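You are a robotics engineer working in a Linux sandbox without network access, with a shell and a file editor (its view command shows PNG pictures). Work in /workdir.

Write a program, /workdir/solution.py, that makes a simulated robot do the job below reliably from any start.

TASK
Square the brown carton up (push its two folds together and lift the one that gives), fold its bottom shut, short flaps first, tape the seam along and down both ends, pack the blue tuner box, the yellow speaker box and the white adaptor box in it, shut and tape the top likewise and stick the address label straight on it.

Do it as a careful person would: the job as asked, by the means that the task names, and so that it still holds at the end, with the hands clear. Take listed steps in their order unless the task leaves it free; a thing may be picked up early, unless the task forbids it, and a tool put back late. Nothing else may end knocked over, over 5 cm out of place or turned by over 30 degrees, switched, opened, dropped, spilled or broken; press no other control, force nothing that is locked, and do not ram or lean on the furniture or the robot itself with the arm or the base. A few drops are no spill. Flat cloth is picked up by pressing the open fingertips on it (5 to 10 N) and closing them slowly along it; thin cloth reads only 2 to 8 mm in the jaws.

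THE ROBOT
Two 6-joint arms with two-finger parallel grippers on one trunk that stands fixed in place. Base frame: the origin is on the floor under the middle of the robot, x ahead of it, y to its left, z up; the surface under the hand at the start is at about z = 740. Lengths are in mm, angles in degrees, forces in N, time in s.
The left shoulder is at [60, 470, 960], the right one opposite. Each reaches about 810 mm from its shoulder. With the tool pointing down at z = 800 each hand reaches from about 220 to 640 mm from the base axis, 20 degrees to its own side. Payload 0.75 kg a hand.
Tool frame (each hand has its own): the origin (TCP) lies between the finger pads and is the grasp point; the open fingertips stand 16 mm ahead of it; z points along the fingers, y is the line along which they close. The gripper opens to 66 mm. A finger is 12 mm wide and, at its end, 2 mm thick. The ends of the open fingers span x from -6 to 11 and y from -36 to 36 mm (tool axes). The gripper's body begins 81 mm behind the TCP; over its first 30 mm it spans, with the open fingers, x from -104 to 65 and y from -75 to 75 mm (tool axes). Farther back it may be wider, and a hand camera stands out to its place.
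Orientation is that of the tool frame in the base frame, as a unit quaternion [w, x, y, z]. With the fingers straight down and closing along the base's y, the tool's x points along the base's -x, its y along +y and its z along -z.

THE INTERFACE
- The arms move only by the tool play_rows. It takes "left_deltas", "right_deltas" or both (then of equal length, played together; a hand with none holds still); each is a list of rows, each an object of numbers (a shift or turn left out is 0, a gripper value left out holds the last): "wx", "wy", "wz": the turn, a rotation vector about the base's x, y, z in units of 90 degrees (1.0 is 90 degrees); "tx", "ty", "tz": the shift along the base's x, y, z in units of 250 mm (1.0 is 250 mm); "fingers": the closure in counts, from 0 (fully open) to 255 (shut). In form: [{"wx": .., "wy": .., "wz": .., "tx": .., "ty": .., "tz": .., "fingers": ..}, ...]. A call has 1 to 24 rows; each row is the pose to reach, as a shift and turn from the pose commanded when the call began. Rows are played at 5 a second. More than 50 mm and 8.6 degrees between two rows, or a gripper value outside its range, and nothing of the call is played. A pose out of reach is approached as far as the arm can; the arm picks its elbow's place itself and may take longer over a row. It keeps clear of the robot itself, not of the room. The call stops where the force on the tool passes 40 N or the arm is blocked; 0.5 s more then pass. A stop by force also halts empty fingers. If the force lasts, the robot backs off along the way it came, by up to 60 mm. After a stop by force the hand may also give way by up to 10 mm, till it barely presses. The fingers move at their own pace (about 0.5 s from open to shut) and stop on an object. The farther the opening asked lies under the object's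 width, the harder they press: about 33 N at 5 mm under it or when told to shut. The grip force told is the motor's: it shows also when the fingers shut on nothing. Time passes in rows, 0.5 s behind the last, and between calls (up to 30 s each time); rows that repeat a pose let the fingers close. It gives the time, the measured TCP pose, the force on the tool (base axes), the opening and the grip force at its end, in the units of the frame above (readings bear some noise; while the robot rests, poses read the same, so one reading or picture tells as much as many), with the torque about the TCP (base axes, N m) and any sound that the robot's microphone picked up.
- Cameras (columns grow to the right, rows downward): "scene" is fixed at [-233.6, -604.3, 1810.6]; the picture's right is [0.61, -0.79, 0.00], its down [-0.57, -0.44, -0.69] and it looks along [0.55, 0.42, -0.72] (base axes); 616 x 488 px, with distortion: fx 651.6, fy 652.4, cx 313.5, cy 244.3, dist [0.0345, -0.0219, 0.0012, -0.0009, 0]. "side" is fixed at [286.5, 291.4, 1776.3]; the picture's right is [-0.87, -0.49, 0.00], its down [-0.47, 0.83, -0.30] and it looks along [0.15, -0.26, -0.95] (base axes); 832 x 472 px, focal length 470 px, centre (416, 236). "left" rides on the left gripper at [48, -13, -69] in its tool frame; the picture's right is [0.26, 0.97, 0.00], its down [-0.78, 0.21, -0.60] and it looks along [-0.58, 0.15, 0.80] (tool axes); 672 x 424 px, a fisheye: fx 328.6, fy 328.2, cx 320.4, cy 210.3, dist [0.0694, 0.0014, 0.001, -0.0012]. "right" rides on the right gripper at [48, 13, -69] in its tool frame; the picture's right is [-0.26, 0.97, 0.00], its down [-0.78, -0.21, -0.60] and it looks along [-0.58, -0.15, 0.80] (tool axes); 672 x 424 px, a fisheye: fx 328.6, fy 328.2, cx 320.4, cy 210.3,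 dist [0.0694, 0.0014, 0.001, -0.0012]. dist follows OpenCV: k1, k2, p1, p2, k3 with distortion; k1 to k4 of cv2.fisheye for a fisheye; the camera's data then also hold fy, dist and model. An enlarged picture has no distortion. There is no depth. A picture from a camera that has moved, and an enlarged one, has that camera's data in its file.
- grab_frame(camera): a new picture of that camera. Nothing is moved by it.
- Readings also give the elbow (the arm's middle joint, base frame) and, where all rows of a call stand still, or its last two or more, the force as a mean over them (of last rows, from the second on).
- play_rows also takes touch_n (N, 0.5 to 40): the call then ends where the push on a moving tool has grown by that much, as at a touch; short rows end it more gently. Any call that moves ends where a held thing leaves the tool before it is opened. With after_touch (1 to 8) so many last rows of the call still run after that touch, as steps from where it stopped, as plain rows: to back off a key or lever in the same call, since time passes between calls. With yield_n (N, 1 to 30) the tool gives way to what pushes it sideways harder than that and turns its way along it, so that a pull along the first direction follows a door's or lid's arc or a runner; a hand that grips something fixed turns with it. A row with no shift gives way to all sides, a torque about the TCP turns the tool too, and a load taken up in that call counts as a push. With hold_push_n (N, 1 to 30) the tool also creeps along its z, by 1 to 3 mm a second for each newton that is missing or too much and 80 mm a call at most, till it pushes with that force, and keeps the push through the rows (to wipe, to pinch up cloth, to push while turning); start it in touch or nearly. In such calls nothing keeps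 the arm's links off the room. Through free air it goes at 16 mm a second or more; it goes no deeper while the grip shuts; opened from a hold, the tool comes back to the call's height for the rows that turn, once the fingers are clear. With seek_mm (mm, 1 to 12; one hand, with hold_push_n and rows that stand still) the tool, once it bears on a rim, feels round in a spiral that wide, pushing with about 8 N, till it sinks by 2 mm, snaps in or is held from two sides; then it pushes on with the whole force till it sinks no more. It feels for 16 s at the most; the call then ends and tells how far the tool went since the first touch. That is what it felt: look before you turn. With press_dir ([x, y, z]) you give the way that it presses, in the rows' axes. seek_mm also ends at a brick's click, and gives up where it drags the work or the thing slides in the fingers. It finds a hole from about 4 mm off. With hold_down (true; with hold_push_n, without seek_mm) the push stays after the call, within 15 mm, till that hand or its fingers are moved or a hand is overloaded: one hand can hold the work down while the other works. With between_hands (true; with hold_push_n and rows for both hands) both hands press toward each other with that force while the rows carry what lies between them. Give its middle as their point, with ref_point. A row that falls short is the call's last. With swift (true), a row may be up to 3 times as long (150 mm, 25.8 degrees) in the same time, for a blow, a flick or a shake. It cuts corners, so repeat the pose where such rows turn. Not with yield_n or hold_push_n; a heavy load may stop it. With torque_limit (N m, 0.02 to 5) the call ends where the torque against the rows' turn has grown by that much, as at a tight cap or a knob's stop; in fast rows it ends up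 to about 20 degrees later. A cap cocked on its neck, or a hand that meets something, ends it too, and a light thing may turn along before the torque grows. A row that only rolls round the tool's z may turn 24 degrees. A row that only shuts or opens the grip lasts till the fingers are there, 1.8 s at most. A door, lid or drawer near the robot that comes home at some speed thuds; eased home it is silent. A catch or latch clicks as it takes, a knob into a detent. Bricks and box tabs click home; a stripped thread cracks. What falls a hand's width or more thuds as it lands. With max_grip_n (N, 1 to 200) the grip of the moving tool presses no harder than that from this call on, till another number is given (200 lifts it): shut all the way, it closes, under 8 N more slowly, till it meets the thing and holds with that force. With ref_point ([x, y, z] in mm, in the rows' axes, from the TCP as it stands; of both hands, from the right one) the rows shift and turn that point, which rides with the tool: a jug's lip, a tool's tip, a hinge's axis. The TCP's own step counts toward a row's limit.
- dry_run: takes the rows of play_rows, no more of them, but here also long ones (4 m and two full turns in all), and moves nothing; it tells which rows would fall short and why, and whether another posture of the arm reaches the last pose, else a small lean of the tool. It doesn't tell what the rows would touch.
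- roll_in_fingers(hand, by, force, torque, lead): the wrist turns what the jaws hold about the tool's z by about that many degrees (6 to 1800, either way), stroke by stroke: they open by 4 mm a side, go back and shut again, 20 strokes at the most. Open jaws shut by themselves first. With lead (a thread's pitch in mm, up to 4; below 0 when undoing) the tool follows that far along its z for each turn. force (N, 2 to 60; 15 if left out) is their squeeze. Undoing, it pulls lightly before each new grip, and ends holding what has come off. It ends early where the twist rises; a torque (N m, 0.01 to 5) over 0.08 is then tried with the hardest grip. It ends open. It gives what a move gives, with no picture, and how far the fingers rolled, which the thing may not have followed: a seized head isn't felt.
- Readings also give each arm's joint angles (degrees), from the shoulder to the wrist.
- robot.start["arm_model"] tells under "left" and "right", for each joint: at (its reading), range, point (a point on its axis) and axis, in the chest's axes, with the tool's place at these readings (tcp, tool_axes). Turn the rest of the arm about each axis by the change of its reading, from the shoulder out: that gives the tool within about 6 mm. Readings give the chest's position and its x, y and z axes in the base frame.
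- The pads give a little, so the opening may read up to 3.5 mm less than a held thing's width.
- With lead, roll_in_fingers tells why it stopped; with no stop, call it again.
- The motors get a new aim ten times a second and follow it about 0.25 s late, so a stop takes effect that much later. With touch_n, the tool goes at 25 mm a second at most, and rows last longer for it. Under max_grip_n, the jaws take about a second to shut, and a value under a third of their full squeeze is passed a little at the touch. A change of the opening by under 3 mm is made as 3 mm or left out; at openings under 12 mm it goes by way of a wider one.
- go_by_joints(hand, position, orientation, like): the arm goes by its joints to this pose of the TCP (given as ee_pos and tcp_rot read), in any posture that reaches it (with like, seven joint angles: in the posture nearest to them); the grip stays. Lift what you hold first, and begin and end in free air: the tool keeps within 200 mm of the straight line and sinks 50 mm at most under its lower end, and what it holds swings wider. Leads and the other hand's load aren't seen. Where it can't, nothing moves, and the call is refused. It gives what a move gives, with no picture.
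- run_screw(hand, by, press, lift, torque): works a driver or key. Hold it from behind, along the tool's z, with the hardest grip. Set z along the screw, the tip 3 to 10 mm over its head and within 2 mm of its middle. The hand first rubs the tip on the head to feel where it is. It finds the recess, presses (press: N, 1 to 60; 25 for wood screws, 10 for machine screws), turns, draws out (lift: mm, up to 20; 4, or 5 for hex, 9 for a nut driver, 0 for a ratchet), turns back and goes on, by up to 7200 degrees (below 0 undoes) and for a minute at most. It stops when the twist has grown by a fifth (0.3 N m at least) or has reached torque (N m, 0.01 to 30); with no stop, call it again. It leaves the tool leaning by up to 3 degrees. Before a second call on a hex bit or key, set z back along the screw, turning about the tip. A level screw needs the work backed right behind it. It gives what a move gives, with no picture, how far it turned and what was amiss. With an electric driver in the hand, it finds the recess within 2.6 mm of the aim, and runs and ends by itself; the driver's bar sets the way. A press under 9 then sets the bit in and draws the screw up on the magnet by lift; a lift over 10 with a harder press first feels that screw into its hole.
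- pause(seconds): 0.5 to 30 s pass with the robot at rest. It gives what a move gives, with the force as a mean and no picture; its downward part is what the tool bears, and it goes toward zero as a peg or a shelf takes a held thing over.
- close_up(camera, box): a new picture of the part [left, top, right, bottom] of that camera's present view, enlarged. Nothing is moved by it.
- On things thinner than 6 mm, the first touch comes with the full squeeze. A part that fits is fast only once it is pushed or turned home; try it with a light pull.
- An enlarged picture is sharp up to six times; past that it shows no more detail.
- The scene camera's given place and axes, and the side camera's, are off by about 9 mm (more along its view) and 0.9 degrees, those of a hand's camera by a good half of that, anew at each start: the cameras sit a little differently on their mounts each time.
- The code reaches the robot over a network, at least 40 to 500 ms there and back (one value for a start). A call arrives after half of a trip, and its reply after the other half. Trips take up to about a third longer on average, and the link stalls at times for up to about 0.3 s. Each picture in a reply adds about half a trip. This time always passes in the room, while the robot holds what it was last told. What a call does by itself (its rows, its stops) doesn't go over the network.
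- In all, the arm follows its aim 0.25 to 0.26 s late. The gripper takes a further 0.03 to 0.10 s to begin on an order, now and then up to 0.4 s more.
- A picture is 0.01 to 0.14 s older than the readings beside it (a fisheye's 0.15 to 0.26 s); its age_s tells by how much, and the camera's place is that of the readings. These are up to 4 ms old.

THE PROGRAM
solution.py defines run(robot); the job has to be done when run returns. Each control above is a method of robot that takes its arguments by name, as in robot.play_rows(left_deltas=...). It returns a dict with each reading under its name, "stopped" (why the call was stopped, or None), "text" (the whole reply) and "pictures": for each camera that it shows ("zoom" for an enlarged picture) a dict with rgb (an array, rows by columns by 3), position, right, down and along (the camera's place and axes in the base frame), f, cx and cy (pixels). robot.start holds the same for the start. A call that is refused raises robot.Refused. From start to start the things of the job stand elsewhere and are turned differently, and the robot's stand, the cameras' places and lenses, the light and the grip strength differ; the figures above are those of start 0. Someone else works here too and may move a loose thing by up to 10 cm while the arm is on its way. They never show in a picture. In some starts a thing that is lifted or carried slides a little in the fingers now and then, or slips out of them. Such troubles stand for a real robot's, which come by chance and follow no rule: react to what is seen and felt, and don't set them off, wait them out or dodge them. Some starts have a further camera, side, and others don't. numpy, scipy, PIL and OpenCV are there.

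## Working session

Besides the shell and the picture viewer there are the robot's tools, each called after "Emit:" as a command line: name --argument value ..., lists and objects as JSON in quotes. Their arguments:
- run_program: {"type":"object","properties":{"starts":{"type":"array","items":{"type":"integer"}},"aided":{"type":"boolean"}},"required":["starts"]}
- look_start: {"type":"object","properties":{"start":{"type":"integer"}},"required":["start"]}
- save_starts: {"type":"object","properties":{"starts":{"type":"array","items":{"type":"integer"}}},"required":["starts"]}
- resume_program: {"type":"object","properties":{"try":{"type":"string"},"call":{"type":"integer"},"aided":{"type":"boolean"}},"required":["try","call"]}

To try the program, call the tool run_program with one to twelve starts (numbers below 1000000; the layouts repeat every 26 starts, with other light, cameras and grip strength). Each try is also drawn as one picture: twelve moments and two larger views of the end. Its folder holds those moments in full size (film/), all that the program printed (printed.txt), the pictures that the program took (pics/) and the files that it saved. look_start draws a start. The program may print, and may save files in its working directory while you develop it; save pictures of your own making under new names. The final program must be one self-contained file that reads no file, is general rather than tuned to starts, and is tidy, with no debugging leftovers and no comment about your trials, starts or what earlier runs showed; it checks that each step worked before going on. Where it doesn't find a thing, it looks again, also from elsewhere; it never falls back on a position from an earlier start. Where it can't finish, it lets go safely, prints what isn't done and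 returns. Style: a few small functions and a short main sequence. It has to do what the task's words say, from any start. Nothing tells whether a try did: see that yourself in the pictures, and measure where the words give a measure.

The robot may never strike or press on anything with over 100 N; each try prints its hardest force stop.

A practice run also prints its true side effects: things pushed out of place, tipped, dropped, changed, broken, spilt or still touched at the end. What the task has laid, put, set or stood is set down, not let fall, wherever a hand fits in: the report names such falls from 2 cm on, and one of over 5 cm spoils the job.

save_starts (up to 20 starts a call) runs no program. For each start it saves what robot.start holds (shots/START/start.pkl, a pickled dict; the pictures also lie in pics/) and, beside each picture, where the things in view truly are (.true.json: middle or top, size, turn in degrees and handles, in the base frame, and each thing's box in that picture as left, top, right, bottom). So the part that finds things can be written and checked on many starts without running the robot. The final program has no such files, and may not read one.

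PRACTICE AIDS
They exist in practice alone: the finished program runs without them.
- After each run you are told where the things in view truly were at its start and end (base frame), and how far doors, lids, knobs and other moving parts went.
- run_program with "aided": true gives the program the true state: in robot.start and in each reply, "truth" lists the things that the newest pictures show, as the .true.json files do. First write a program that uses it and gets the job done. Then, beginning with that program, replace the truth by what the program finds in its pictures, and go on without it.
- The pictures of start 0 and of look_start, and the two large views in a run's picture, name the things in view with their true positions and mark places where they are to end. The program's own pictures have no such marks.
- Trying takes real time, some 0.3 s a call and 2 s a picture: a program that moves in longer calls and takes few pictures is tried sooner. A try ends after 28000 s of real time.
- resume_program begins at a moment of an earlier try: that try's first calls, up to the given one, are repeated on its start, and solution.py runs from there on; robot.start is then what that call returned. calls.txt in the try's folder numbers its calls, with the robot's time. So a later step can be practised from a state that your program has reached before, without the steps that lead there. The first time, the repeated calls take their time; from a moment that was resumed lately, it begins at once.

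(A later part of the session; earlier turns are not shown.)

```bash
cd /workdir; cat p/d_things.py p/e_bot.py
```

```text
from c_see import *


# ---------------------------------------------------------------- the things of the job

TABLE, BOARD = 740.0, 748.0
LENGTH, WIDTH, HALF, FLAP, CARD = 240.0, 170.0, 50.7, 86.5, 4.0
FRONT, LEFT, BACK, RIGHT = range(4)
TOP = HALF + CARD / 2
LYING = ry(-90)


def panel(side, wall=90.0, angle=0.0):
    """The frame of an upper flap: on the middle of its crease, x out along the flap, z off its inner face.
    The carton's frame lies in its middle, with y along the seam and z up; `wall` is the angle at its left fold."""
    slant = np.array([sin(wall), -cos(wall), 0])
    way, middle = [(Y, -slant * WIDTH), (slant, Y * LENGTH), (-Y, slant * WIDTH), (-slant, -Y * LENGTH)][side]
    inward = np.cross(way, Z)
    crease = middle / 2 - inward * CARD / 2 + Z * (HALF - CARD * (side % 2))
    return pose(crease, np.column_stack([Z, -way, inward])) @ ry(-angle)


def carton_shape(angles):
    """Walls and flaps, from the wall angle, the four upper flaps' angles and the lower flaps' common one."""
    wall, lower, blocks = angles[0], angles[5], []
    for side, upper in enumerate(angles[1:5]):
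        width, half = (LENGTH, WIDTH)[side % 2], HALF - CARD * (side % 2)
        flap = block([FLAP / 2, 0, 0], [FLAP, width - 6, CARD])
        blocks += [put(panel(side, wall), block([-half, 0, 0], [2 * half, width, CARD])),
                   put(panel(side, wall, upper), flap), put(panel(side, wall, lower), flap) * [1, 1, -1]]
    return np.array(blocks)


def disc(centre, radius, height, parts=12):
    side = 2 * radius * np.tan(np.pi / 2 / parts)
    return [put(pose(centre) @ rz(180 * i / parts), block(NONE, [1.99 * radius, side, height])) for i in range(parts)]


class Thing:
    """Something of known shape and colour, and where it is thought to be."""

    def __init__(self, name, colours, shape, frame, angles=(), balls=((0, 0, 0, 10),)):
        self.name, self.colours, self.shape, self.frame = name, colours, shape, frame
        self.angles, self.balls = np.array(angles, float), np.array(balls, float)

    def blocks(self, angles=None):
        return self.shape(self.angles if angles is None else angles) if callable(self.shape) else np.array(self.shape)

    def solid(self):
        return put(self.frame, self.blocks())

    def place(self):
        return self.frame[:3, 3]


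def locate(thing, views, span, turns, cell, give=()):
    """Looks for a thing within `span` and these turns of where it is thought to be, its angles within `give`.
    Gives its frame, its angles and the share of its outline that was found."""
    likes = [view.like(*thing.colours) for view in views]
    start = search(views, likes, thing.blocks(), thing.frame, span, turns, cell)
    start = search(views, likes, thing.blocks(), start, 15, range(-6, 7, 3), 5)
    foot = thing.solid()[..., 2].min()

    def state(x):
        frame, blocks = moved(start, np.r_[x[:2], 0, 0, 0, x[2]]), thing.blocks(thing.angles + x[3:])
        return up(frame, foot - put(frame, blocks)[..., 2].min()), blocks

    def model(x):
        solid = put(*state(x))
        return [view.local(solid) for view in views]
    sigma = np.r_[10, 10, 5, np.maximum(give, 1e-3)]
    x, found = fit(views, likes, model, sigma, (20, 14, 9, 5, 3) if len(give) else (9, 5, 3), spacing=8 if len(give) else 4)
    return state(x)[0], thing.angles + x[3:], found


# ---------------------------------------------------------------- calibration

SURVEY = np.array([[19, -32, 123, 27, 80, -6], [94, -26, 145, -70, 57, -26], [74, -7, 128, -27, 32, 87],
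                   [45, 7, 95, 16, 66, 8], [1, 42, 77, 73, 98, 67], [-1, 3, 143, 85, 66, -20]], float)
FINGER = np.array([[x, y, z] for xs, ys, z in (((-13.3, 14.6), (36.9, 49.2), -15), ((-2.4, 8), (34, 35.9), 16.9))
                   for x in xs for y in ys])


def find_mount(arm, views):
    """Where the camera truly sits, from the fingers: they are what stays dark in all its pictures."""
    view = copy.copy(views[0])
    view.rgb = np.max([each.rgb for each in views], 0)
    light = view.rgb.mean(2)
    bright, dark = np.median(light[:100]), np.percentile(light[150:], 15)
    like = np.clip(3 * ((bright + dark) / 2 - light) / (bright - dark) + 0.5, 0, 1).astype(np.float32)
    view.clear = np.ones_like(like)
    fingers = put(inv(arm.mount), [FINGER, FINGER * [1, -1, 1]])
    shifts = np.array(list(itertools.product(np.arange(-16.0, 17, 2), repeat=3)))
    rough = shifts[contrast(view, like, fingers, shifts, 1.2)[0].argmax()]
    x, _ = fit([view], [like], lambda x: [put(twist(x), fingers)], [4, 4, 7, 0.35, 0.35, 0.35], (10, 6, 3, 3), np.r_[rough, NONE], 1.5)
    arm.mount = arm.mount @ inv(twist(x))
    arm.past_fingers = cv2.erode((like < 0.5).astype(np.float32), np.ones((7, 7)))


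def find_cast(arm, views, carton):
    """How this camera tints the carton's brown."""
    spots = put(carton.frame, [(7, y, z) for y in range(-150, 151, 10) for z in range(-100, 101, 10)])
    tones = [sample(view.tones(), pixels)[sample(view.clear, pixels) > 0.99]
             for view in views for pixels in [view.project(view.local(spots))]]
    arm.cast = arm.cast + np.median(np.concatenate(tones), 0) - BROWN[0]


def own_edges(view, like, carton):
    """The flat carton's edges in one view, however far off its camera's place still is."""
    frame = search([view], [like], carton.blocks(), carton.frame, 70, range(-8, 9, 4), 10)
    solid = view.local(put(frame, carton.blocks()))
    x, _ = fit([view], [like], lambda x: [put(twist(x), solid)], [30, 30, 30, 4, 4, 4], (18, 12, 7, 4))
    return find_edges(view, like, put(twist(x), solid), 3, 8)


def reconcile(arms, pairs, carton, edges=None):
    """Finds the joints' offsets, the cameras' mounts and the things' places that make these pairs of view and thing agree.
    The flat carton may lie a little on a board. Gives the share of the outlines that is then found."""
    things = list(dict.fromkeys(thing for _, thing in pairs))
    views, shapes = [view for view, _ in pairs], {thing: thing.blocks() for thing in things}

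    def state(x):
        return ({arm: (arm.offset + part[:6], about(TIP * Z, twist(part[6:])) @ arm.mount) for arm, part in zip(arms, x[:24].reshape(2, -1))},
                {thing: moved(thing.frame, part) for thing, part in zip(things, x[24:].reshape(-1, 6))})

    def model(x):
        hands, frames = state(x)
        cameras = {view: inv(view.arm.fk(view.reading + hands[view.arm][0]) @ hands[view.arm][1]) for view in set(views)}
        return [put(cameras[view] @ frames[thing], shapes[thing]) for view, thing in pairs]
    sigma = np.concatenate([[1.5, 1.5, 1.5, 3, 3, 3, 0.7, 0.7, 0.7, 0.4, 0.4, 0.4]] * 2 + [
        [30, 30, 1.5, 0.3, 0.3, 5] if thing is carton and not edges else [30, 30, 0.1, 0.01, 0.01, 5] for thing in things])
    x = np.zeros(len(sigma))
    for scale in (40, 8) if edges else ():
        x = adjust(views, model, edges, x, sigma, scale)
    x, found = fit(views, [view.like(*thing.colours) for view, thing in pairs], model, sigma, (6, 3) if edges else (8, 5, 3), x)
    hands, frames = state(x)
    for arm, (offset, arm.mount) in hands.items():
        arm.q, arm.offset = arm.q + offset - arm.offset, offset
    for thing in things:
        thing.frame = frames[thing]
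    for view in set(views):
        view.settle()
    return found


def calibrate(arms, views, carton):
    """Finds the flat carton and, by it, how the arms and cameras truly stand."""
    for arm in arms:
        find_mount(arm, [view for view in views if view.arm is arm])
    for view in views:
        view.settle()
    carton.frame = search(views, [view.like(BROWN) for view in views], carton.blocks(), carton.frame, 225, range(-32, 33, 8), 25)
    for arm in arms:
        find_cast(arm, [view for view in views if view.arm is arm], carton)
    return reconcile(arms, [(view, carton) for view in views], carton, [own_edges(view, view.like(BROWN), carton) for view in views])
from d_things import *


# ---------------------------------------------------------------- the robot at its table

ROOM = np.array([block([500, 0, BOARD - 50], [2000, 3000, 100]), block([-100, 0, 738], [580, 3000, 200]),
                 block([60, 470, 850], [140, 140, 380]), block([60, -470, 850], [140, 140, 380])])
SIGHT = unit([0, -0.22, 1])
VANTAGES = (-130, 220, 380), (-30, 150, 450), (-220, 120, 330)
CLOSE = (-110, 0, 290), (-140, 90, 380), (-40, -60, 420)
SEARCHES = (24, (-6, 0, 6), 8), (132, range(-40, 41, 8), 12), (224, range(-90, 90, 10), 14)


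def poised(bend):
    """An arm clear of the table, its wrist bent by this much."""
    return np.array([10, -30, 120, 0, bend, 0.0])


class Bot:
    """Both arms, and the things that they have to keep clear of."""

    def __init__(self, robot):
        self.robot = robot
        self.left, self.right = self.arms = [Arm(name, robot.start) for name in ('left', 'right')]
        self.things, self.heard = {}, []

    def other(self, arm):
        return self.right if arm is self.left else self.left

    def call(self, control, arms, **arguments):
        """A control that moves these arms."""
        try:
            reply = getattr(self.robot, control)(**arguments)
        except self.robot.Refused as refusal:
            for arm in arms:
                arm.give_in()
            raise Trouble(str(refusal))
        for arm in self.arms:
            arm.read(reply)
        self.heard += ', '.join(re.findall(r'^heard: (.*)', reply['text'], re.M)).split(', ')
        trouble = reply['stopped'] or ''.join(re.findall(r'^\w+ hand out of reach.*', reply['text'], re.M))
        if trouble:
            for arm in arms:
                arm.give_in()
            raise Trouble(trouble)

    def paths(self, orders, mm, deg):
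        """Joint angles, row by row, that take the arms through their goals in step with each other."""
        paths = [[arm.q] for arm, *_ in orders]
        for leg in range(max(len(goals) for _, goals, *_ in orders)):
            def lines(rows):
                found = [arm.line(path[-1], goals[min(leg, len(goals) - 1)], rows) for path, (arm, goals, *_) in zip(paths, orders)]
                if None in found:
                    raise Trouble('a pose is out of reach')
                return found
            sizes = [np.divide(apart(arm.fk(a), arm.fk(b)), (mm, deg)).max()
                     for (arm, *_), path, line in zip(orders, paths, lines(8)) for a, b in zip(path[-1:] + line, line)]
            paths = [path + line for path, line in zip(paths, lines(max(1, int(np.ceil(8 * max(sizes))))))]
        return [path[1:] for path in paths]

    def move(self, *orders, mm=36, deg=6.5, free=False, rest=0, **options):
        """Plays orders made by Arm.to, by at most mm and deg a row, and then `rest` still rows."""
        paths, rest = self.paths(orders, mm, deg), max(rest, 2 * free)
        pushes = [list(np.linspace(arm.push, arm.push if push is None else push, len(path) + 1)[1:])
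                  for (arm, _, _, push), path in zip(orders, paths)]
        paths, pushes = ([each + each[-1:] * rest for each in lists] for lists in (paths, pushes))
        for part in np.array_split(range(len(paths[0])), -(-len(paths[0]) // 24)):
            rows = {arm.name + '_deltas': arm.rows([path[i] for i in part], [push[i] for i in part], gap)
                    for (arm, _, gap, _), path, push in zip(orders, paths, pushes)}
            self.call('play_rows', [arm for arm, *_ in orders], **rows, **options)
        for arm, *_ in orders if free else ():
            if np.abs(arm.reading + arm.offset - arm.q).max() > 8:
                self.swing(arm, arm.q)
            arm.check_command()

    def swing(self, arm, q):
        """By the robot's own joint move, for where rows have left the arm in another posture."""
        arm.q, arm.push, arm.checks = q, NONE, 0
        arm.command = arm.aim(q)
        x, y, z, w = Rotation.from_matrix(arm.command[:3, :3]).as_quat().tolist()
        self.call('go_by_joints', [arm], hand=arm.name, position=arm.command[:3, 3].tolist(), orientation=[w, x, y, z],
                  like=np.insert(q - arm.offset, 2, 0).tolist())

    def grip(self, arms, gap, **options):
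        """A flap that slides between the closing fingers stops the call, so there is a second one."""
        try:
            self.move(*(arm.to(arm.q, gap=gap) for arm in arms), rest=3, **options)
        except Trouble:
            self.move(*(arm.to(arm.q, gap=gap) for arm in arms), rest=3, **options)

    def clearances(self, arm, path):
        """How far the arm is from everything else at each of these joint angles."""
        solid = np.concatenate([ROOM] + [thing.solid() for thing in self.things.values() if thing is not arm.holds])
        balls, other = np.array([arm.balls(q) for q in path]), self.other(arm).balls(self.other(arm).q)
        room = distance(balls[..., :3].reshape(-1, 3), solid).reshape(len(path), -1)
        mutual = (norm(balls[:, :, None, :3] - other[:, :3], axis=3) - other[:, 3]).min(2)
        return (np.minimum(room, mutual) - balls[..., 3]).min(1)

    def margin(self, arm, route):
        """By how much a route through these joint angles keeps the clearance that it should; that is less near its ends."""
        path = np.concatenate([np.linspace(a, b, 2 + int(np.abs(b - a).max() / 4)) for a, b in zip([arm.q] + route, route)])
        clear, way = self.clearances(arm, path), np.r_[0, np.cumsum(np.abs(np.diff(path, axis=0)).max(1))]
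        return (clear - np.minimum(35, np.minimum(clear[0] + way, clear[-1] + way[-1] - way))).min()

    def bend_over(self, arm, **options):
        """Takes the wrist to the other side of straight, with no row ending near that singular posture."""
        way = -np.sign(arm.q[4])
        self.travel(arm, poised(-20 * way), **options)
        self.move(arm.to(poised(arm.offset[4] - 2.1 * way)), deg=4)
        self.move(arm.to(poised(arm.offset[4] + 6.1 * way)), mm=48, deg=8.4)
        self.move(arm.to(poised(20 * way)), deg=4, free=True)

    def travel(self, arm, *poses, gap=None, bend=1, **options):
        """Through free air to these joint angles, or to the first pose in a posture that can follow the others."""
        path = poses if poses[0].ndim == 1 else arm.follow(poses, bend)
        check(path is not None, 'a pose is out of reach')
        q = path[0]
        if q[4] * arm.q[4] < 0:
            self.bend_over(arm, **options)
        routes, best = [[q]], (-np.inf, None)
        for lift in np.outer((12, 25, 45), [0, -1, 0, 0, 0, 0]):
            home = np.r_[PARK[:3], arm.q[3:]] + lift, np.r_[PARK[:3], q[3:]] + lift
            routes += [[(arm.q + q) / 2 + lift, q], [arm.q + lift, q + lift, q], [arm.q + lift, *home, q + lift, q]]
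        for route in routes:
            best = max(best, (self.margin(arm, route), route), key=lambda each: each[0])
            if best[0] > -1:
                break
        if best[0] < -30:
            raise Trouble('no free way for the %s arm' % arm.name)
        self.move(arm.to(*best[1], gap=gap, push=NONE), free=True, **options)

    def look(self, arm):
        return View(self.robot.grab_frame(camera=arm.name)['pictures'][arm.name], arm, self.other(arm))

    def vantage(self, arm, target, offset):
        """The easiest posture that aims the open hand's camera at a point from this offset, mirrored for the right arm."""
        def facing(v):
            return rz(bearing(v[0], v[1])) @ ry(bearing(v[2], norm(v[:2])))
        for inward in np.arange(0, 0.8, 0.1):
            eye = target + np.multiply(offset, [1, arm.side, 1])
            eye[:2] += inward * (arm.shoulder - eye)[:2]
            poses = [pose(eye) @ facing(target - eye) @ rz(180 + roll) @ inv(facing(arm.mount[:3, :3] @ SIGHT)) @ pose(-arm.mount[:3, 3])
                     for roll in range(-80, 81, 20)]
            postures = [arm.follow([T])[0] for T in poses if arm.ease([T]) > 5]
            postures = [q for q in postures if self.clearances(arm, [q])[0] > 25]
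            if postures:
                return min(postures, key=lambda q: norm(q[3:] - PARK[3:]))
        raise Trouble('no place to look from')

    def look_at(self, arms, target, offset):
        for arm in arms:
            self.travel(arm, self.vantage(arm, target, offset), gap=OPEN)
        return [self.look(arm) for arm in arms]

    def find(self, thing, arms, views=None, offsets=VANTAGES, give=(), enough=0.6):
        """Sees where a thing is: near where it is thought to be, else farther round, else from elsewhere."""
        for offset in ((None,) if views else ()) + offsets:
            views = views if offset is None else self.look_at(arms, thing.place(), offset)
            results = []
            for span, turns, cell in SEARCHES:
                results.append(locate(thing, views, span, turns, cell, give))
                if results[-1][2] > max(enough, 0.7):
                    break
            frame, angles, found = max(results, key=lambda result: result[2])
            if found > enough:
                thing.frame, thing.angles, self.things[thing.name] = frame, angles, thing
                return views
        raise Trouble('the %s is not to be found' % thing.name)
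```

```bash
cd /workdir; cat p/f_carton.py p/g_flaps.py
```

```text
from e_bot import *


# ---------------------------------------------------------------- taking stock

BOXES = (('blue tuner box', BLUE, (120, 50, 40)), ('yellow speaker box', YELLOW, (110, 42, 36)), ('white adaptor box', WHITE, (140, 54, 48)))
HANDLE, BUTT = [block([-87.7, -17, 0], [131, 21, 33])], [block([-146.5, -17, 0], [13, 19, 33])]
ROLL, HUB = disc([38, 10.3, 2.5], 54.5, 48), disc([38, 10.3, 27], 36, 2)
FEEDER_TOP = 823.0


def survey(bot):
    """Looks at the flat carton from many postures, which also shows how the arms and cameras truly stand."""
    carton = bot.carton = Thing('carton', [BROWN], carton_shape, level(450, -20, TABLE + 7) @ LYING, [2, 0, 0, 0, 0, 0])
    views = []
    for q in SURVEY:
        bot.move(*(arm.to(q) for arm in bot.arms), free=True)
        views += [bot.look(arm) for arm in bot.arms]
    if calibrate(bot.arms, views, carton) < 0.6:
        raise Trouble('the flat carton is not to be found')
    bot.things[carton.name] = carton
    take_stock(bot, views)


def take_stock(bot, views):
    """Finds the other things, and the lane between the two boards in which the carton is worked on."""
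    def find(arm, name, colours, shape, frame, enough=0.35, **more):
        thing = Thing(name, colours, shape, frame, **more)
        bot.find(thing, [arm], views, enough=enough)
        return thing
    x, y, _ = bot.carton.place()
    orders = find(bot.left, 'order board', [GREEN], [block(NONE, [220, 340, 1])], level(x + 40, y + 390, BOARD))
    bot.boxes = [find(bot.left, name, [colour], [block(NONE, size)], up(orders.frame, size[2] / 2),
                      balls=[(x, 0, 0, 36) for x in (-45, 0, 45)]) for name, colour, size in BOXES]
    bot.label = find(bot.right, 'label', [PAPER], [block(NONE, [114, 76, 0.5])], level(x + 100, y - 300, FEEDER_TOP), balls=[(30, 0, 0, 40)])
    reconcile(bot.arms, [(view, thing) for view in views for thing in bot.things.values() if view.shows(thing.solid()).sum() > 2], bot.carton)
    bot.things['feeder'] = Thing('feeder', [], [block([26, 0, -37.5], [118, 120, 75])], bot.label.frame)
    bot.gun = find(bot.right, 'tape gun', [RED, TAPE], HANDLE + ROLL, bot.label.frame @ shift(-80, -130, -46),
                   balls=[(-130, -17, 0, 25), (38, 10, 0, 60), (120, -35, 0, 40)])
    tools = Thing('packing board', [], [block(NONE, [340, 260, 1])], bot.label.frame @ shift(-70, -55, BOARD - FEEDER_TOP))
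    middle = np.array([[470, (orders.place()[1] + tools.place()[1]) / 2, BOARD]])
    left, right = (distance(middle, board.solid())[0] for board in (orders, tools))
    bot.lane = level(478, middle[0, 1] + (left - right) / 2, TABLE, np.mean([wrap(yaw_of(board.frame), 90) for board in (orders, tools)]))
    bot.lane_width = left + right


def in_lane(bot, wanted, leeway):
    """The y nearest to the wanted one that is within `leeway` of the lane's middle."""
    return np.clip(wanted, bot.lane[1, 3] - leeway, bot.lane[1, 3] + leeway)


def resting(bot, frame, height=0.0, angles=None):
    """This frame of the carton, raised or lowered till the carton's lowest corner is at this height over the table."""
    return up(frame, TABLE + height - put(frame, bot.carton.blocks(angles))[..., 2].min())


def see_carton(bot, frame=None, wall=None, upper=None, give=(1, 3, 3, 3, 3, 0)):
    """Notes how the carton should now be, then looks where it is and how far its wall and upper flaps are turned."""
    carton = bot.carton
    carton.angles[0] = carton.angles[0] if wall is None else wall
    carton.angles[1:5] = carton.angles[1:5] if upper is None else upper
    carton.frame = resting(bot, carton.frame if frame is None else frame)
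    views = bot.find(carton, bot.arms, give=give)
    carton.frame = resting(bot, carton.frame)
    return views


# ---------------------------------------------------------------- squaring the carton up

FOLD = (LENGTH + WIDTH) / 2


def floor_of(carton):
    """The level frame on the table under a carton that lies on its front wall."""
    return level(*carton.place()[:2], TABLE, yaw_of(carton.frame))


def drag_flat(bot):
    """Slides the flat carton, under the fingertips, to where both folds can be got at."""
    goal = bot.lane @ shift(y=min(0, bot.lane_width / 2 - FOLD - 24))

    def tips(F, height):
        return [F @ hand([0, y, z + height], -45 * arm.side, 12) for arm, y, z in zip(bot.arms, (160, -150), (9, 14))]
    for _ in range(3):
        start = floor_of(bot.carton)
        far, angle = apart(start, goal)
        if far < 12 and angle < 4:
            return
        for arm, *poses in zip(bot.arms, tips(start, 40), tips(start, 0), tips(goal, 0)):
            bot.travel(arm, *poses, gap=0)
        bot.move(*(arm.to(T, push=-9 * Z) for arm, T in zip(bot.arms, tips(start, 0))), mm=7)
        pull = 2 * unit(goal[:3, 3] - start[:3, 3]) - 9 * Z
        bot.move(*(arm.to(T, push=pull) for arm, T in zip(bot.arms, tips(goal, 0))), mm=10, deg=2, rest=1)
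        bot.move(*(arm.to(T, push=NONE) for arm, T in zip(bot.arms, tips(goal, 40))), mm=10)
        see_carton(bot, goal @ LYING, give=(0, 0, 0, 0, 0, 0))
    check(apart(floor_of(bot.carton), goal)[0] < 22, 'the flat carton does not slide')


def left_fold(F, y=0.0, z=0.0):
    """The shut left fingers on the table, their inner edge at the height of the left fold's crease."""
    return F @ hand([-32, FOLD + 7.5 + y, 1 + z], -90, 21, 180)


def right_fold(F, y=0.0, z=0.0, lean=7.6):
    """The right fingers astride the right fold: the inner one on the back wall, the outer one's edge in the crease."""
    return F @ hand([-32, -FOLD + y + 15 * cos(lean), 10 + z + 15 * sin(lean)], 90, lean, 90)


def press_folds(bot, F, force):
    """Pushes the folds together and lifts the right one. Tells whether the carton gave."""
    left, right = bot.arms
    inward = F[:3, 1]

    def squeeze(force, *place, **options):
        bot.move(left.to(left_fold(F), push=-force * inward - 7 * Z), right.to(right_fold(F, *place), push=force * inward), **options)
        return norm(put(left.at(), TIP * Z) - put(right.at(), [0, -15, TIP]))
    bot.travel(left, left_fold(F, 10, 40), left_fold(F), gap=0)
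    bot.travel(right, right_fold(F, -10, 40), right_fold(F), right_fold(F, 140, 160, 45), gap=30)
    bot.move(left.to(left_fold(F, 9), push=-7 * Z), right.to(right_fold(F, -10), push=-9 * Z), mm=6, rest=1)
    bot.move(left.to(left_fold(F), push=-10 * inward - 7 * Z), right.to(right_fold(F), push=10 * inward - 10 * Z), mm=2)
    flat = squeeze(12, rest=2)
    squeeze(12, 0, 18, mm=4)
    squeeze(force, 0, 20, mm=0.4, rest=2)
    squeeze(force - 4, 0, 42, mm=5)
    squeeze(17, 6, 64, 22, mm=4, deg=2)
    if flat - squeeze(12, 19, 86, 28, mm=5, rest=2) > 11:
        return True
    squeeze(8, 0, 8, 20, mm=8)
    bot.move(left.to(left_fold(F, 9), left_fold(F, 10, 40), push=NONE), right.to(right_fold(F, -10, 3), right_fold(F, -10, 40), push=NONE), mm=6)
    return False


def open_out(bot, F):
    """Works the creases loose: the right fold goes up and over till the carton is about square, and is let down again."""
    left, right = bot.arms

    def arc(walls, force, over=0):
        poses = [right_fold(F, WIDTH * (1 - cos(wall)), WIDTH * sin(wall) - 8 + over, np.interp(wall, (35, 70), (28, 45))) for wall in walls]
        bot.move(left.to(left_fold(F), push=-force * F[:3, 1] - 4 * Z), right.to(*poses, push=force * F[:3, 1]), mm=8, deg=3)
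    arc((42, 52, 62, 72, 80), 4)
    arc((70, 60, 50), 1, 7)
    bot.move(left.to(left_fold(F)), right.to(right_fold(F, 20, 130, 28), right_fold(F, -10, 150, 28), push=NONE), mm=10)
    bot.move(left.to(left_fold(F, 8), left_fold(F, 8, 90), push=NONE), mm=12)


def pop(bot):
    for force in (25, 28, 31, 34, 34):
        drag_flat(bot)
        F = floor_of(bot.carton)
        gave = press_folds(bot, F, force)
        if gave:
            open_out(bot, F)
        see_carton(bot, F @ LYING, wall=20 if gave else 2, give=(10, 1, 1, 1, 1, 0))
        if bot.carton.angles[0] > 12:
            return
    raise Trouble('the folds do not give')


def stand_up(bot):
    """Takes the half-open carton by its back bottom flap and stands it bottom up."""
    carton, arm = bot.carton, bot.left if bot.lane[1, 3] > 0 else bot.right
    wall = carton.angles[0] + 10
    goal = resting(bot, level(405, bot.lane[1, 3], 0))
    spot = [FLAP - 28, WIDTH * cos(wall) / 2, 0]

    def plan(skew):
        pinch = hand(spot, 180 + skew * arm.side, 90, -90 * arm.side)
        pick, grasp = carton.frame @ panel(BACK, carton.angles[0]) @ about(spot, ry(27)) @ pinch, panel(BACK, wall) @ pinch
        way = [resting(bot, blend(pick @ inv(grasp), goal, share), 25, [wall, 0, 0, 0, 0, 0]) @ grasp for share in np.linspace(0, 1, 6)]
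        return up(back(pick, 42), 30), back(pick, 40), pick, *way, goal @ grasp
    _, before, pick, *way, place = poses = easiest(map(plan, (30, 22, 38, 15, 26, 34, 8)), arm.ease, 15)
    bot.travel(bot.other(arm), PARK)
    bot.travel(arm, *poses, gap=50)
    bot.move(arm.to(before), free=True)
    bot.move(arm.to(pick), mm=12)
    bot.grip([arm], 0)
    check(arm.gap > 1, 'the flap is not in the fingers')
    bot.move(arm.to(*way), mm=15, deg=4)
    bot.move(arm.to(place), mm=6)
    bot.grip([arm], 40)
    bot.move(arm.to(back(place, 55)), mm=15)
    see_carton(bot, goal, wall=wall, give=(10, 3, 3, 3, 3, 0))


def shear(bot, sides, along, furthest, last):
    """Each hand takes the long flap of its side, this far from the middle; they shear the carton to the furthest angle and set it down at the last."""
    start, first = bot.carton.frame, bot.carton.angles[0]

    def held(wall, x=390):
        return resting(bot, level(x, in_lane(bot, 0, bot.lane_width / 2 - 115 - WIDTH / 2 * abs(cos(wall))), 0))
    goal = held(last, 405)
    out = [(blend(start, held(wall), min(1, i / 3)), wall) for i, wall in enumerate(np.linspace(first, furthest, 7))]
    home = [(held(wall), wall) for wall in np.linspace(furthest, last, 4)[1:-1]] + [(goal, last)]

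    def plan(arm, side, lean):
        def grasp(frame, wall, height=0.0):
            return frame @ hand(put(panel(side, wall), [FLAP - 22 + height, 0, 0]) + arm.side * along * Y, -90 * arm.side, lean, 180)
        return [grasp(start, first, 50), grasp(start, first), *(grasp(*stage, 8) for stage in out + home), grasp(goal, last), grasp(goal, last, 50)]
    plans = [easiest((plan(arm, side, lean) for lean in (35, 42, 49, 56)), arm.ease, 8) for arm, side in zip(bot.arms, sides)]

    def move(begin, end, **options):
        bot.move(*(arm.to(*poses[begin:end]) for arm, poses in zip(bot.arms, plans)), **options)
    for arm, poses in zip(bot.arms, plans):
        bot.travel(arm, *poses, gap=40)
    move(1, 2, mm=12)
    bot.grip(bot.arms, 0)
    check(min(arm.gap for arm in bot.arms) > 1, 'the long flaps are not in the fingers')
    move(2, -5, mm=10, rest=2)
    move(-5, -2, mm=10)
    move(-2, -1, mm=4, rest=1)
    bot.grip(bot.arms, 40)
    move(-1, None, mm=15)
    see_carton(bot, goal, wall=last, give=(8, 3, 3, 3, 3, 0))


def square(bot):
    """Shears the carton so far past square that it springs back to square."""
    carton = bot.carton
    if carton.angles[0] < 52:
        shear(bot, (FRONT, BACK), 22, 112, 60)
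    if carton.angles[0] < 82:
        shear(bot, (BACK, FRONT), 45, 140, 90)
    if carton.angles[0] > 94:
        shear(bot, (FRONT, BACK), 45, 46, 90)
    check(80 < carton.angles[0] < 96, 'the carton is not square')
from f_carton import *


# ---------------------------------------------------------------- moving the square carton

def carry(bot, goal, lift):
    """Takes the carton by its upright front flap and sets it down at the goal."""
    start, right = bot.carton.frame, bot.right
    grasp = hand(put(panel(FRONT), [FLAP - 27, 0, 0]), 90, 25, 180)
    way = [up(blend(start, goal, share), lift) @ grasp for share in np.linspace(0, 1, 4)]
    bot.travel(right, up(start @ grasp, 55), start @ grasp, *way, gap=46)
    bot.move(right.to(start @ grasp), mm=12)
    bot.grip([right], 0)
    held = right.gap > 1
    if held:
        bot.move(right.to(*way), mm=12, deg=4)
        bot.move(right.to(goal @ grasp), mm=4, rest=1)
    bot.grip([right], 46)
    bot.move(right.to(up(right.goal(), 42)), mm=15)
    see_carton(bot, goal if held else start)


def bring(bot, x, y, yaw, lift):
    goal = resting(bot, level(x, y, 0, yaw))
    for _ in range(3):
        far, angle = apart(bot.carton.frame, goal)
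        if far < 18 and angle < 6:
            return
        carry(bot, goal, lift)
    check(apart(bot.carton.frame, goal)[0] < 30, 'the carton does not come along')


def bring_to_tape(bot, lift):
    bring(bot, 400, in_lane(bot, -30, bot.lane_width / 2 - 160), 57, lift)


def turn_back(bot):
    """Turns the taped carton, between both hands, till its seam runs across the table again, and slides it along the seam."""
    start = bot.carton.frame
    turned, goal = (resting(bot, level(start[0, 3], y, 0)) for y in (start[1, 3], in_lane(bot, -30, 10)))

    def ends(frame, off=0.0):
        askew = np.clip(sin(yaw_of(frame)) / 0.73, 0, 1)
        return frame @ hand([0, 129 + off, 0], -90, 28), frame @ hand([0, -128 - off, 0], 90 - 42 * askew, 54 - 9 * askew, -40 * askew)
    way = [ends(blend(start, turned, share)) for share in (0.25, 0.5, 0.75, 1)] + [ends(goal)]
    for arm, gap, *poses in zip(bot.arms, (OPEN, 0), ends(start, 30), *way):
        bot.travel(arm, up(poses[0], 60), *poses, gap=gap)
    bot.move(*(arm.to(T) for arm, T in zip(bot.arms, ends(start, 20))), mm=20, free=True)
    bot.move(*(arm.to(T, push=-6 * arm.side * start[:3, 1]) for arm, T in zip(bot.arms, ends(start))), mm=6)
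    bot.move(*(arm.to(*poses, push=-6 * arm.side * Y) for arm, *poses in zip(bot.arms, *way[:-1])), mm=12, deg=4, rest=2)
    bot.move(*(arm.to(T) for arm, T in zip(bot.arms, way[-1])), mm=10, rest=1)
    bot.move(*(arm.to(T, up(T, 90), push=NONE) for arm, T in zip(bot.arms, ends(goal, 22))), mm=12)
    see_carton(bot, goal)
    check(abs(yaw_of(bot.carton.frame)) < 20, 'the carton is not turned back')


def quarter_turn(bot, spot, lean, roll, x):
    """Pinches the carton's ends at `spot` and rolls it a quarter turn toward the robot: the left hand turns it, the right is its pivot."""
    start, (left, right) = bot.carton.frame, bot.arms
    seam, pivot = start[:3, 1], put(start, [spot[0], 0, spot[1]])

    def rolled(angle, height, there=1):
        turn = about(pivot, twist(np.r_[NONE, -angle * seam]))
        return resting(bot, shift(*there * ([x, bot.lane[1, 3] - 12] - pivot[:2])) @ turn @ start, height)

    def ends(frame, off=0.0):
        return (frame @ hand([spot[0], 124 + off + 6 * abs(sin(lean)), spot[1]], -90, 90 + lean, roll),
                hand(put(frame, [spot[0], -125 - off, spot[1]]), yaw_of(start) + 90, 78))
    goal = rolled(90, 0)
    way = [ends(frame) for frame in [rolled(0, 14, 0)] + [rolled(angle, 14) for angle in (0, 22, 45, 60, 75, 90)]]
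    for arm, gap, *poses in zip(bot.arms, (OPEN, 0), ends(start, 18), *way):
        bot.travel(arm, up(poses[0], 70), *poses, gap=gap, bend=-arm.side)
    bot.move(*(arm.to(T) for arm, T in zip(bot.arms, ends(start, 16))), mm=15, free=True)
    bot.move(*(arm.to(T, push=-14 * arm.side * seam) for arm, T in zip(bot.arms, ends(start))), mm=3, rest=1)
    bot.move(*(arm.to(*poses) for arm, *poses in zip(bot.arms, *way)), mm=6, deg=4)
    bot.move(*(arm.to(T) for arm, T in zip(bot.arms, ends(goal))), mm=4, rest=1)
    bot.move(*(arm.to(T, push=NONE) for arm, T in zip(bot.arms, ends(goal, 15))), mm=5)
    bot.move(*(arm.to(up(T, 70)) for arm, T in zip(bot.arms, ends(goal, 18))), mm=20)
    see_carton(bot, goal, give=(1, 1, 1, 1, 1, 3))


def lay_down(bot):
    quarter_turn(bot, (35, -5), 0, 0, 410)


def set_upright(bot):
    quarter_turn(bot, (30, -26), 12, 180, 375)
    carton = bot.carton
    carton.frame, carton.angles = carton.frame @ ry(180), np.array([90, 0, 0, 0, 0, 90.0])


# ---------------------------------------------------------------- folding the flaps

POKE_GAPS = 0, 44, 0, 44


def poke(frame, side, angle, radius=65, off=2.0, along=0.0):
    """The fingers on the outside of an upper flap that stands at this angle. A short flap is pushed
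    with the edge of one pad, as its friction keeps the open tube from folding flat again."""
    spot = put(panel(side, 90, angle), [radius, 0, -off]) + along * Y
    if side % 2:
        way = side - 2
        return frame @ hand(spot, 90 * way, np.interp(angle, (90, 125), (38, 25)), 90 * way) @ shift(y=way * POKE_GAPS[side] / 2)
    return frame @ hand(spot, 40 if side == FRONT else 230, 40, 180)


def pokes(frame, side, angles, along=0.0):
    return [poke(frame, side, angle, np.interp(angle, (45, 90), (66, 60)), along=along) for angle in angles]


def reach_flap(bot, arm, side, along=0.0):
    frame = bot.carton.frame
    bot.travel(arm, poke(frame, side, 0, 125, 28, along), *pokes(frame, side, (0, 45, 100), along), gap=POKE_GAPS[side])
    bot.move(arm.to(poke(frame, side, 0, 66, 22, along)), free=True)


def fold_pair(bot, sides, furthest):
    """Folds two facing flaps in at once, so that the pushes cancel, and lets them spring back."""
    frame = bot.carton.frame
    for arm, side in zip(bot.arms, sides):
        reach_flap(bot, arm, side)
    bot.move(*(arm.to(*pokes(frame, side, np.minimum((0, 20, 45, 70, 100, 125), most))) for arm, side, most in zip(bot.arms, sides, furthest)), mm=9)
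    bot.move(*(arm.to(*pokes(frame, side, np.minimum((100, 70, 45), most)), poke(frame, side, 25, 120))
               for arm, side, most in zip(bot.arms, sides, furthest)), mm=14)


def crease(bot, arms):
    """Pinches each arm's short flap flat against its wall; after that it stays down by itself."""
    def astride(arm, depth):
        return bot.carton.frame @ hand(put(panel(2 - arm.side), [-depth, 0, 0]) + 6 * X, 0, 12)
    for arm in arms:
        bot.travel(arm, astride(arm, -105), astride(arm, 30), gap=OPEN)
    bot.move(*(arm.to(astride(arm, -45)) for arm in arms), free=True)
    bot.move(*(arm.to(astride(arm, 30)) for arm in arms), mm=10)
    for gap in (27, 10, OPEN):
        bot.grip(arms, gap)
    bot.move(*(arm.to(astride(arm, -105)) for arm in arms), mm=15)


def fold_bottom_short_flaps(bot):
    fold_pair(bot, (LEFT, RIGHT), (125, 125))
    see_carton(bot, upper=(0, 66, 0, 66), give=(1, 3, 8, 3, 8, 0))
    crease(bot, bot.arms)
    see_carton(bot, upper=(0, 100, 0, 100), give=(1, 3, 8, 3, 8, 0))


def fold_top_short_flaps(bot):
    """The boxes lie under the left flap, so only the right one can be pinched."""
    fold_pair(bot, (LEFT, RIGHT), (98, 125))
    see_carton(bot, upper=(0, 50, 0, 66), give=(1, 3, 8, 3, 8, 0))
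    crease(bot, [bot.right])
    see_carton(bot, upper=(0, 50, 0, 95), give=(1, 3, 8, 3, 8, 0))


def holding(frame, height, along=72):
    """The open left fingers, one on each long flap."""
    return frame @ hand([0, along, TOP + height], -90, 43)


def hold_shut(bot):
    frame, left = bot.carton.frame, bot.left
    bot.travel(left, holding(frame, 100), holding(frame, 0), gap=OPEN)
    bot.move(left.to(holding(frame, 0)), mm=8)
    bot.move(left.to(left.q, push=-12 * Z), rest=2)
    check(left.at()[2, 3] - left.goal()[2, 3] < 18, 'the long flaps do not go down')
    bot.carton.angles[1:5] = 88


def fold_bottom_long_flaps(bot):
    bring_to_tape(bot, 12)
    fold_pair(bot, (BACK, FRONT), (100, 100))
    see_carton(bot, upper=(48, 95, 48, 95), give=(1, 10, 1, 10, 1, 0))
    check(bot.carton.angles[[1, 3]].min() > 30, 'the long flaps are not folded')


def fold_top_long_flaps(bot):
    """The left hand keeps its short flap down till the right one has folded the front flap over it."""
    bring_to_tape(bot, 4)
    frame, (left, right) = bot.carton.frame, bot.arms

    def press(angle, radius):
        return frame @ hand(put(panel(LEFT, 90, angle), [radius, 0, -2]) + 30 * X, 180, 10, 180)
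    bot.travel(left, up(press(30, 65), 70), press(30, 65), press(99, 58), gap=0)
    reach_flap(bot, right, FRONT, -40)
    bot.move(left.to(press(30, 65)), mm=20, free=True)
    bot.move(left.to(press(55, 62), press(80, 60), press(99, 58)), mm=8)
    bot.move(left.to(left.q, push=-10 * Z), rest=2)
    bot.move(right.to(*pokes(frame, FRONT, (0, 20, 45, 70, 90), -40)), mm=8)
    bot.move(right.to(right.q, push=-10 * Z), rest=2)
    bot.move(left.to(press(88, 58), up(press(88, 58), 90), push=NONE), mm=15)
    bot.carton.angles[1:5] = 88, 90, 0, 90
    reach_flap(bot, left, BACK, 30)
    bot.move(left.to(*pokes(frame, BACK, (0, 20, 45, 70, 100), 30)), mm=8)
    bot.move(left.to(*pokes(frame, BACK, (70, 45), 30), poke(frame, BACK, 25, 120, along=30)), mm=12)
    bot.carton.angles[1 + BACK] = 48
    hold_shut(bot)
    bot.move(right.to(poke(frame, FRONT, 70, along=-40), poke(frame, FRONT, 45, 110, along=-40), push=NONE), mm=12)
```

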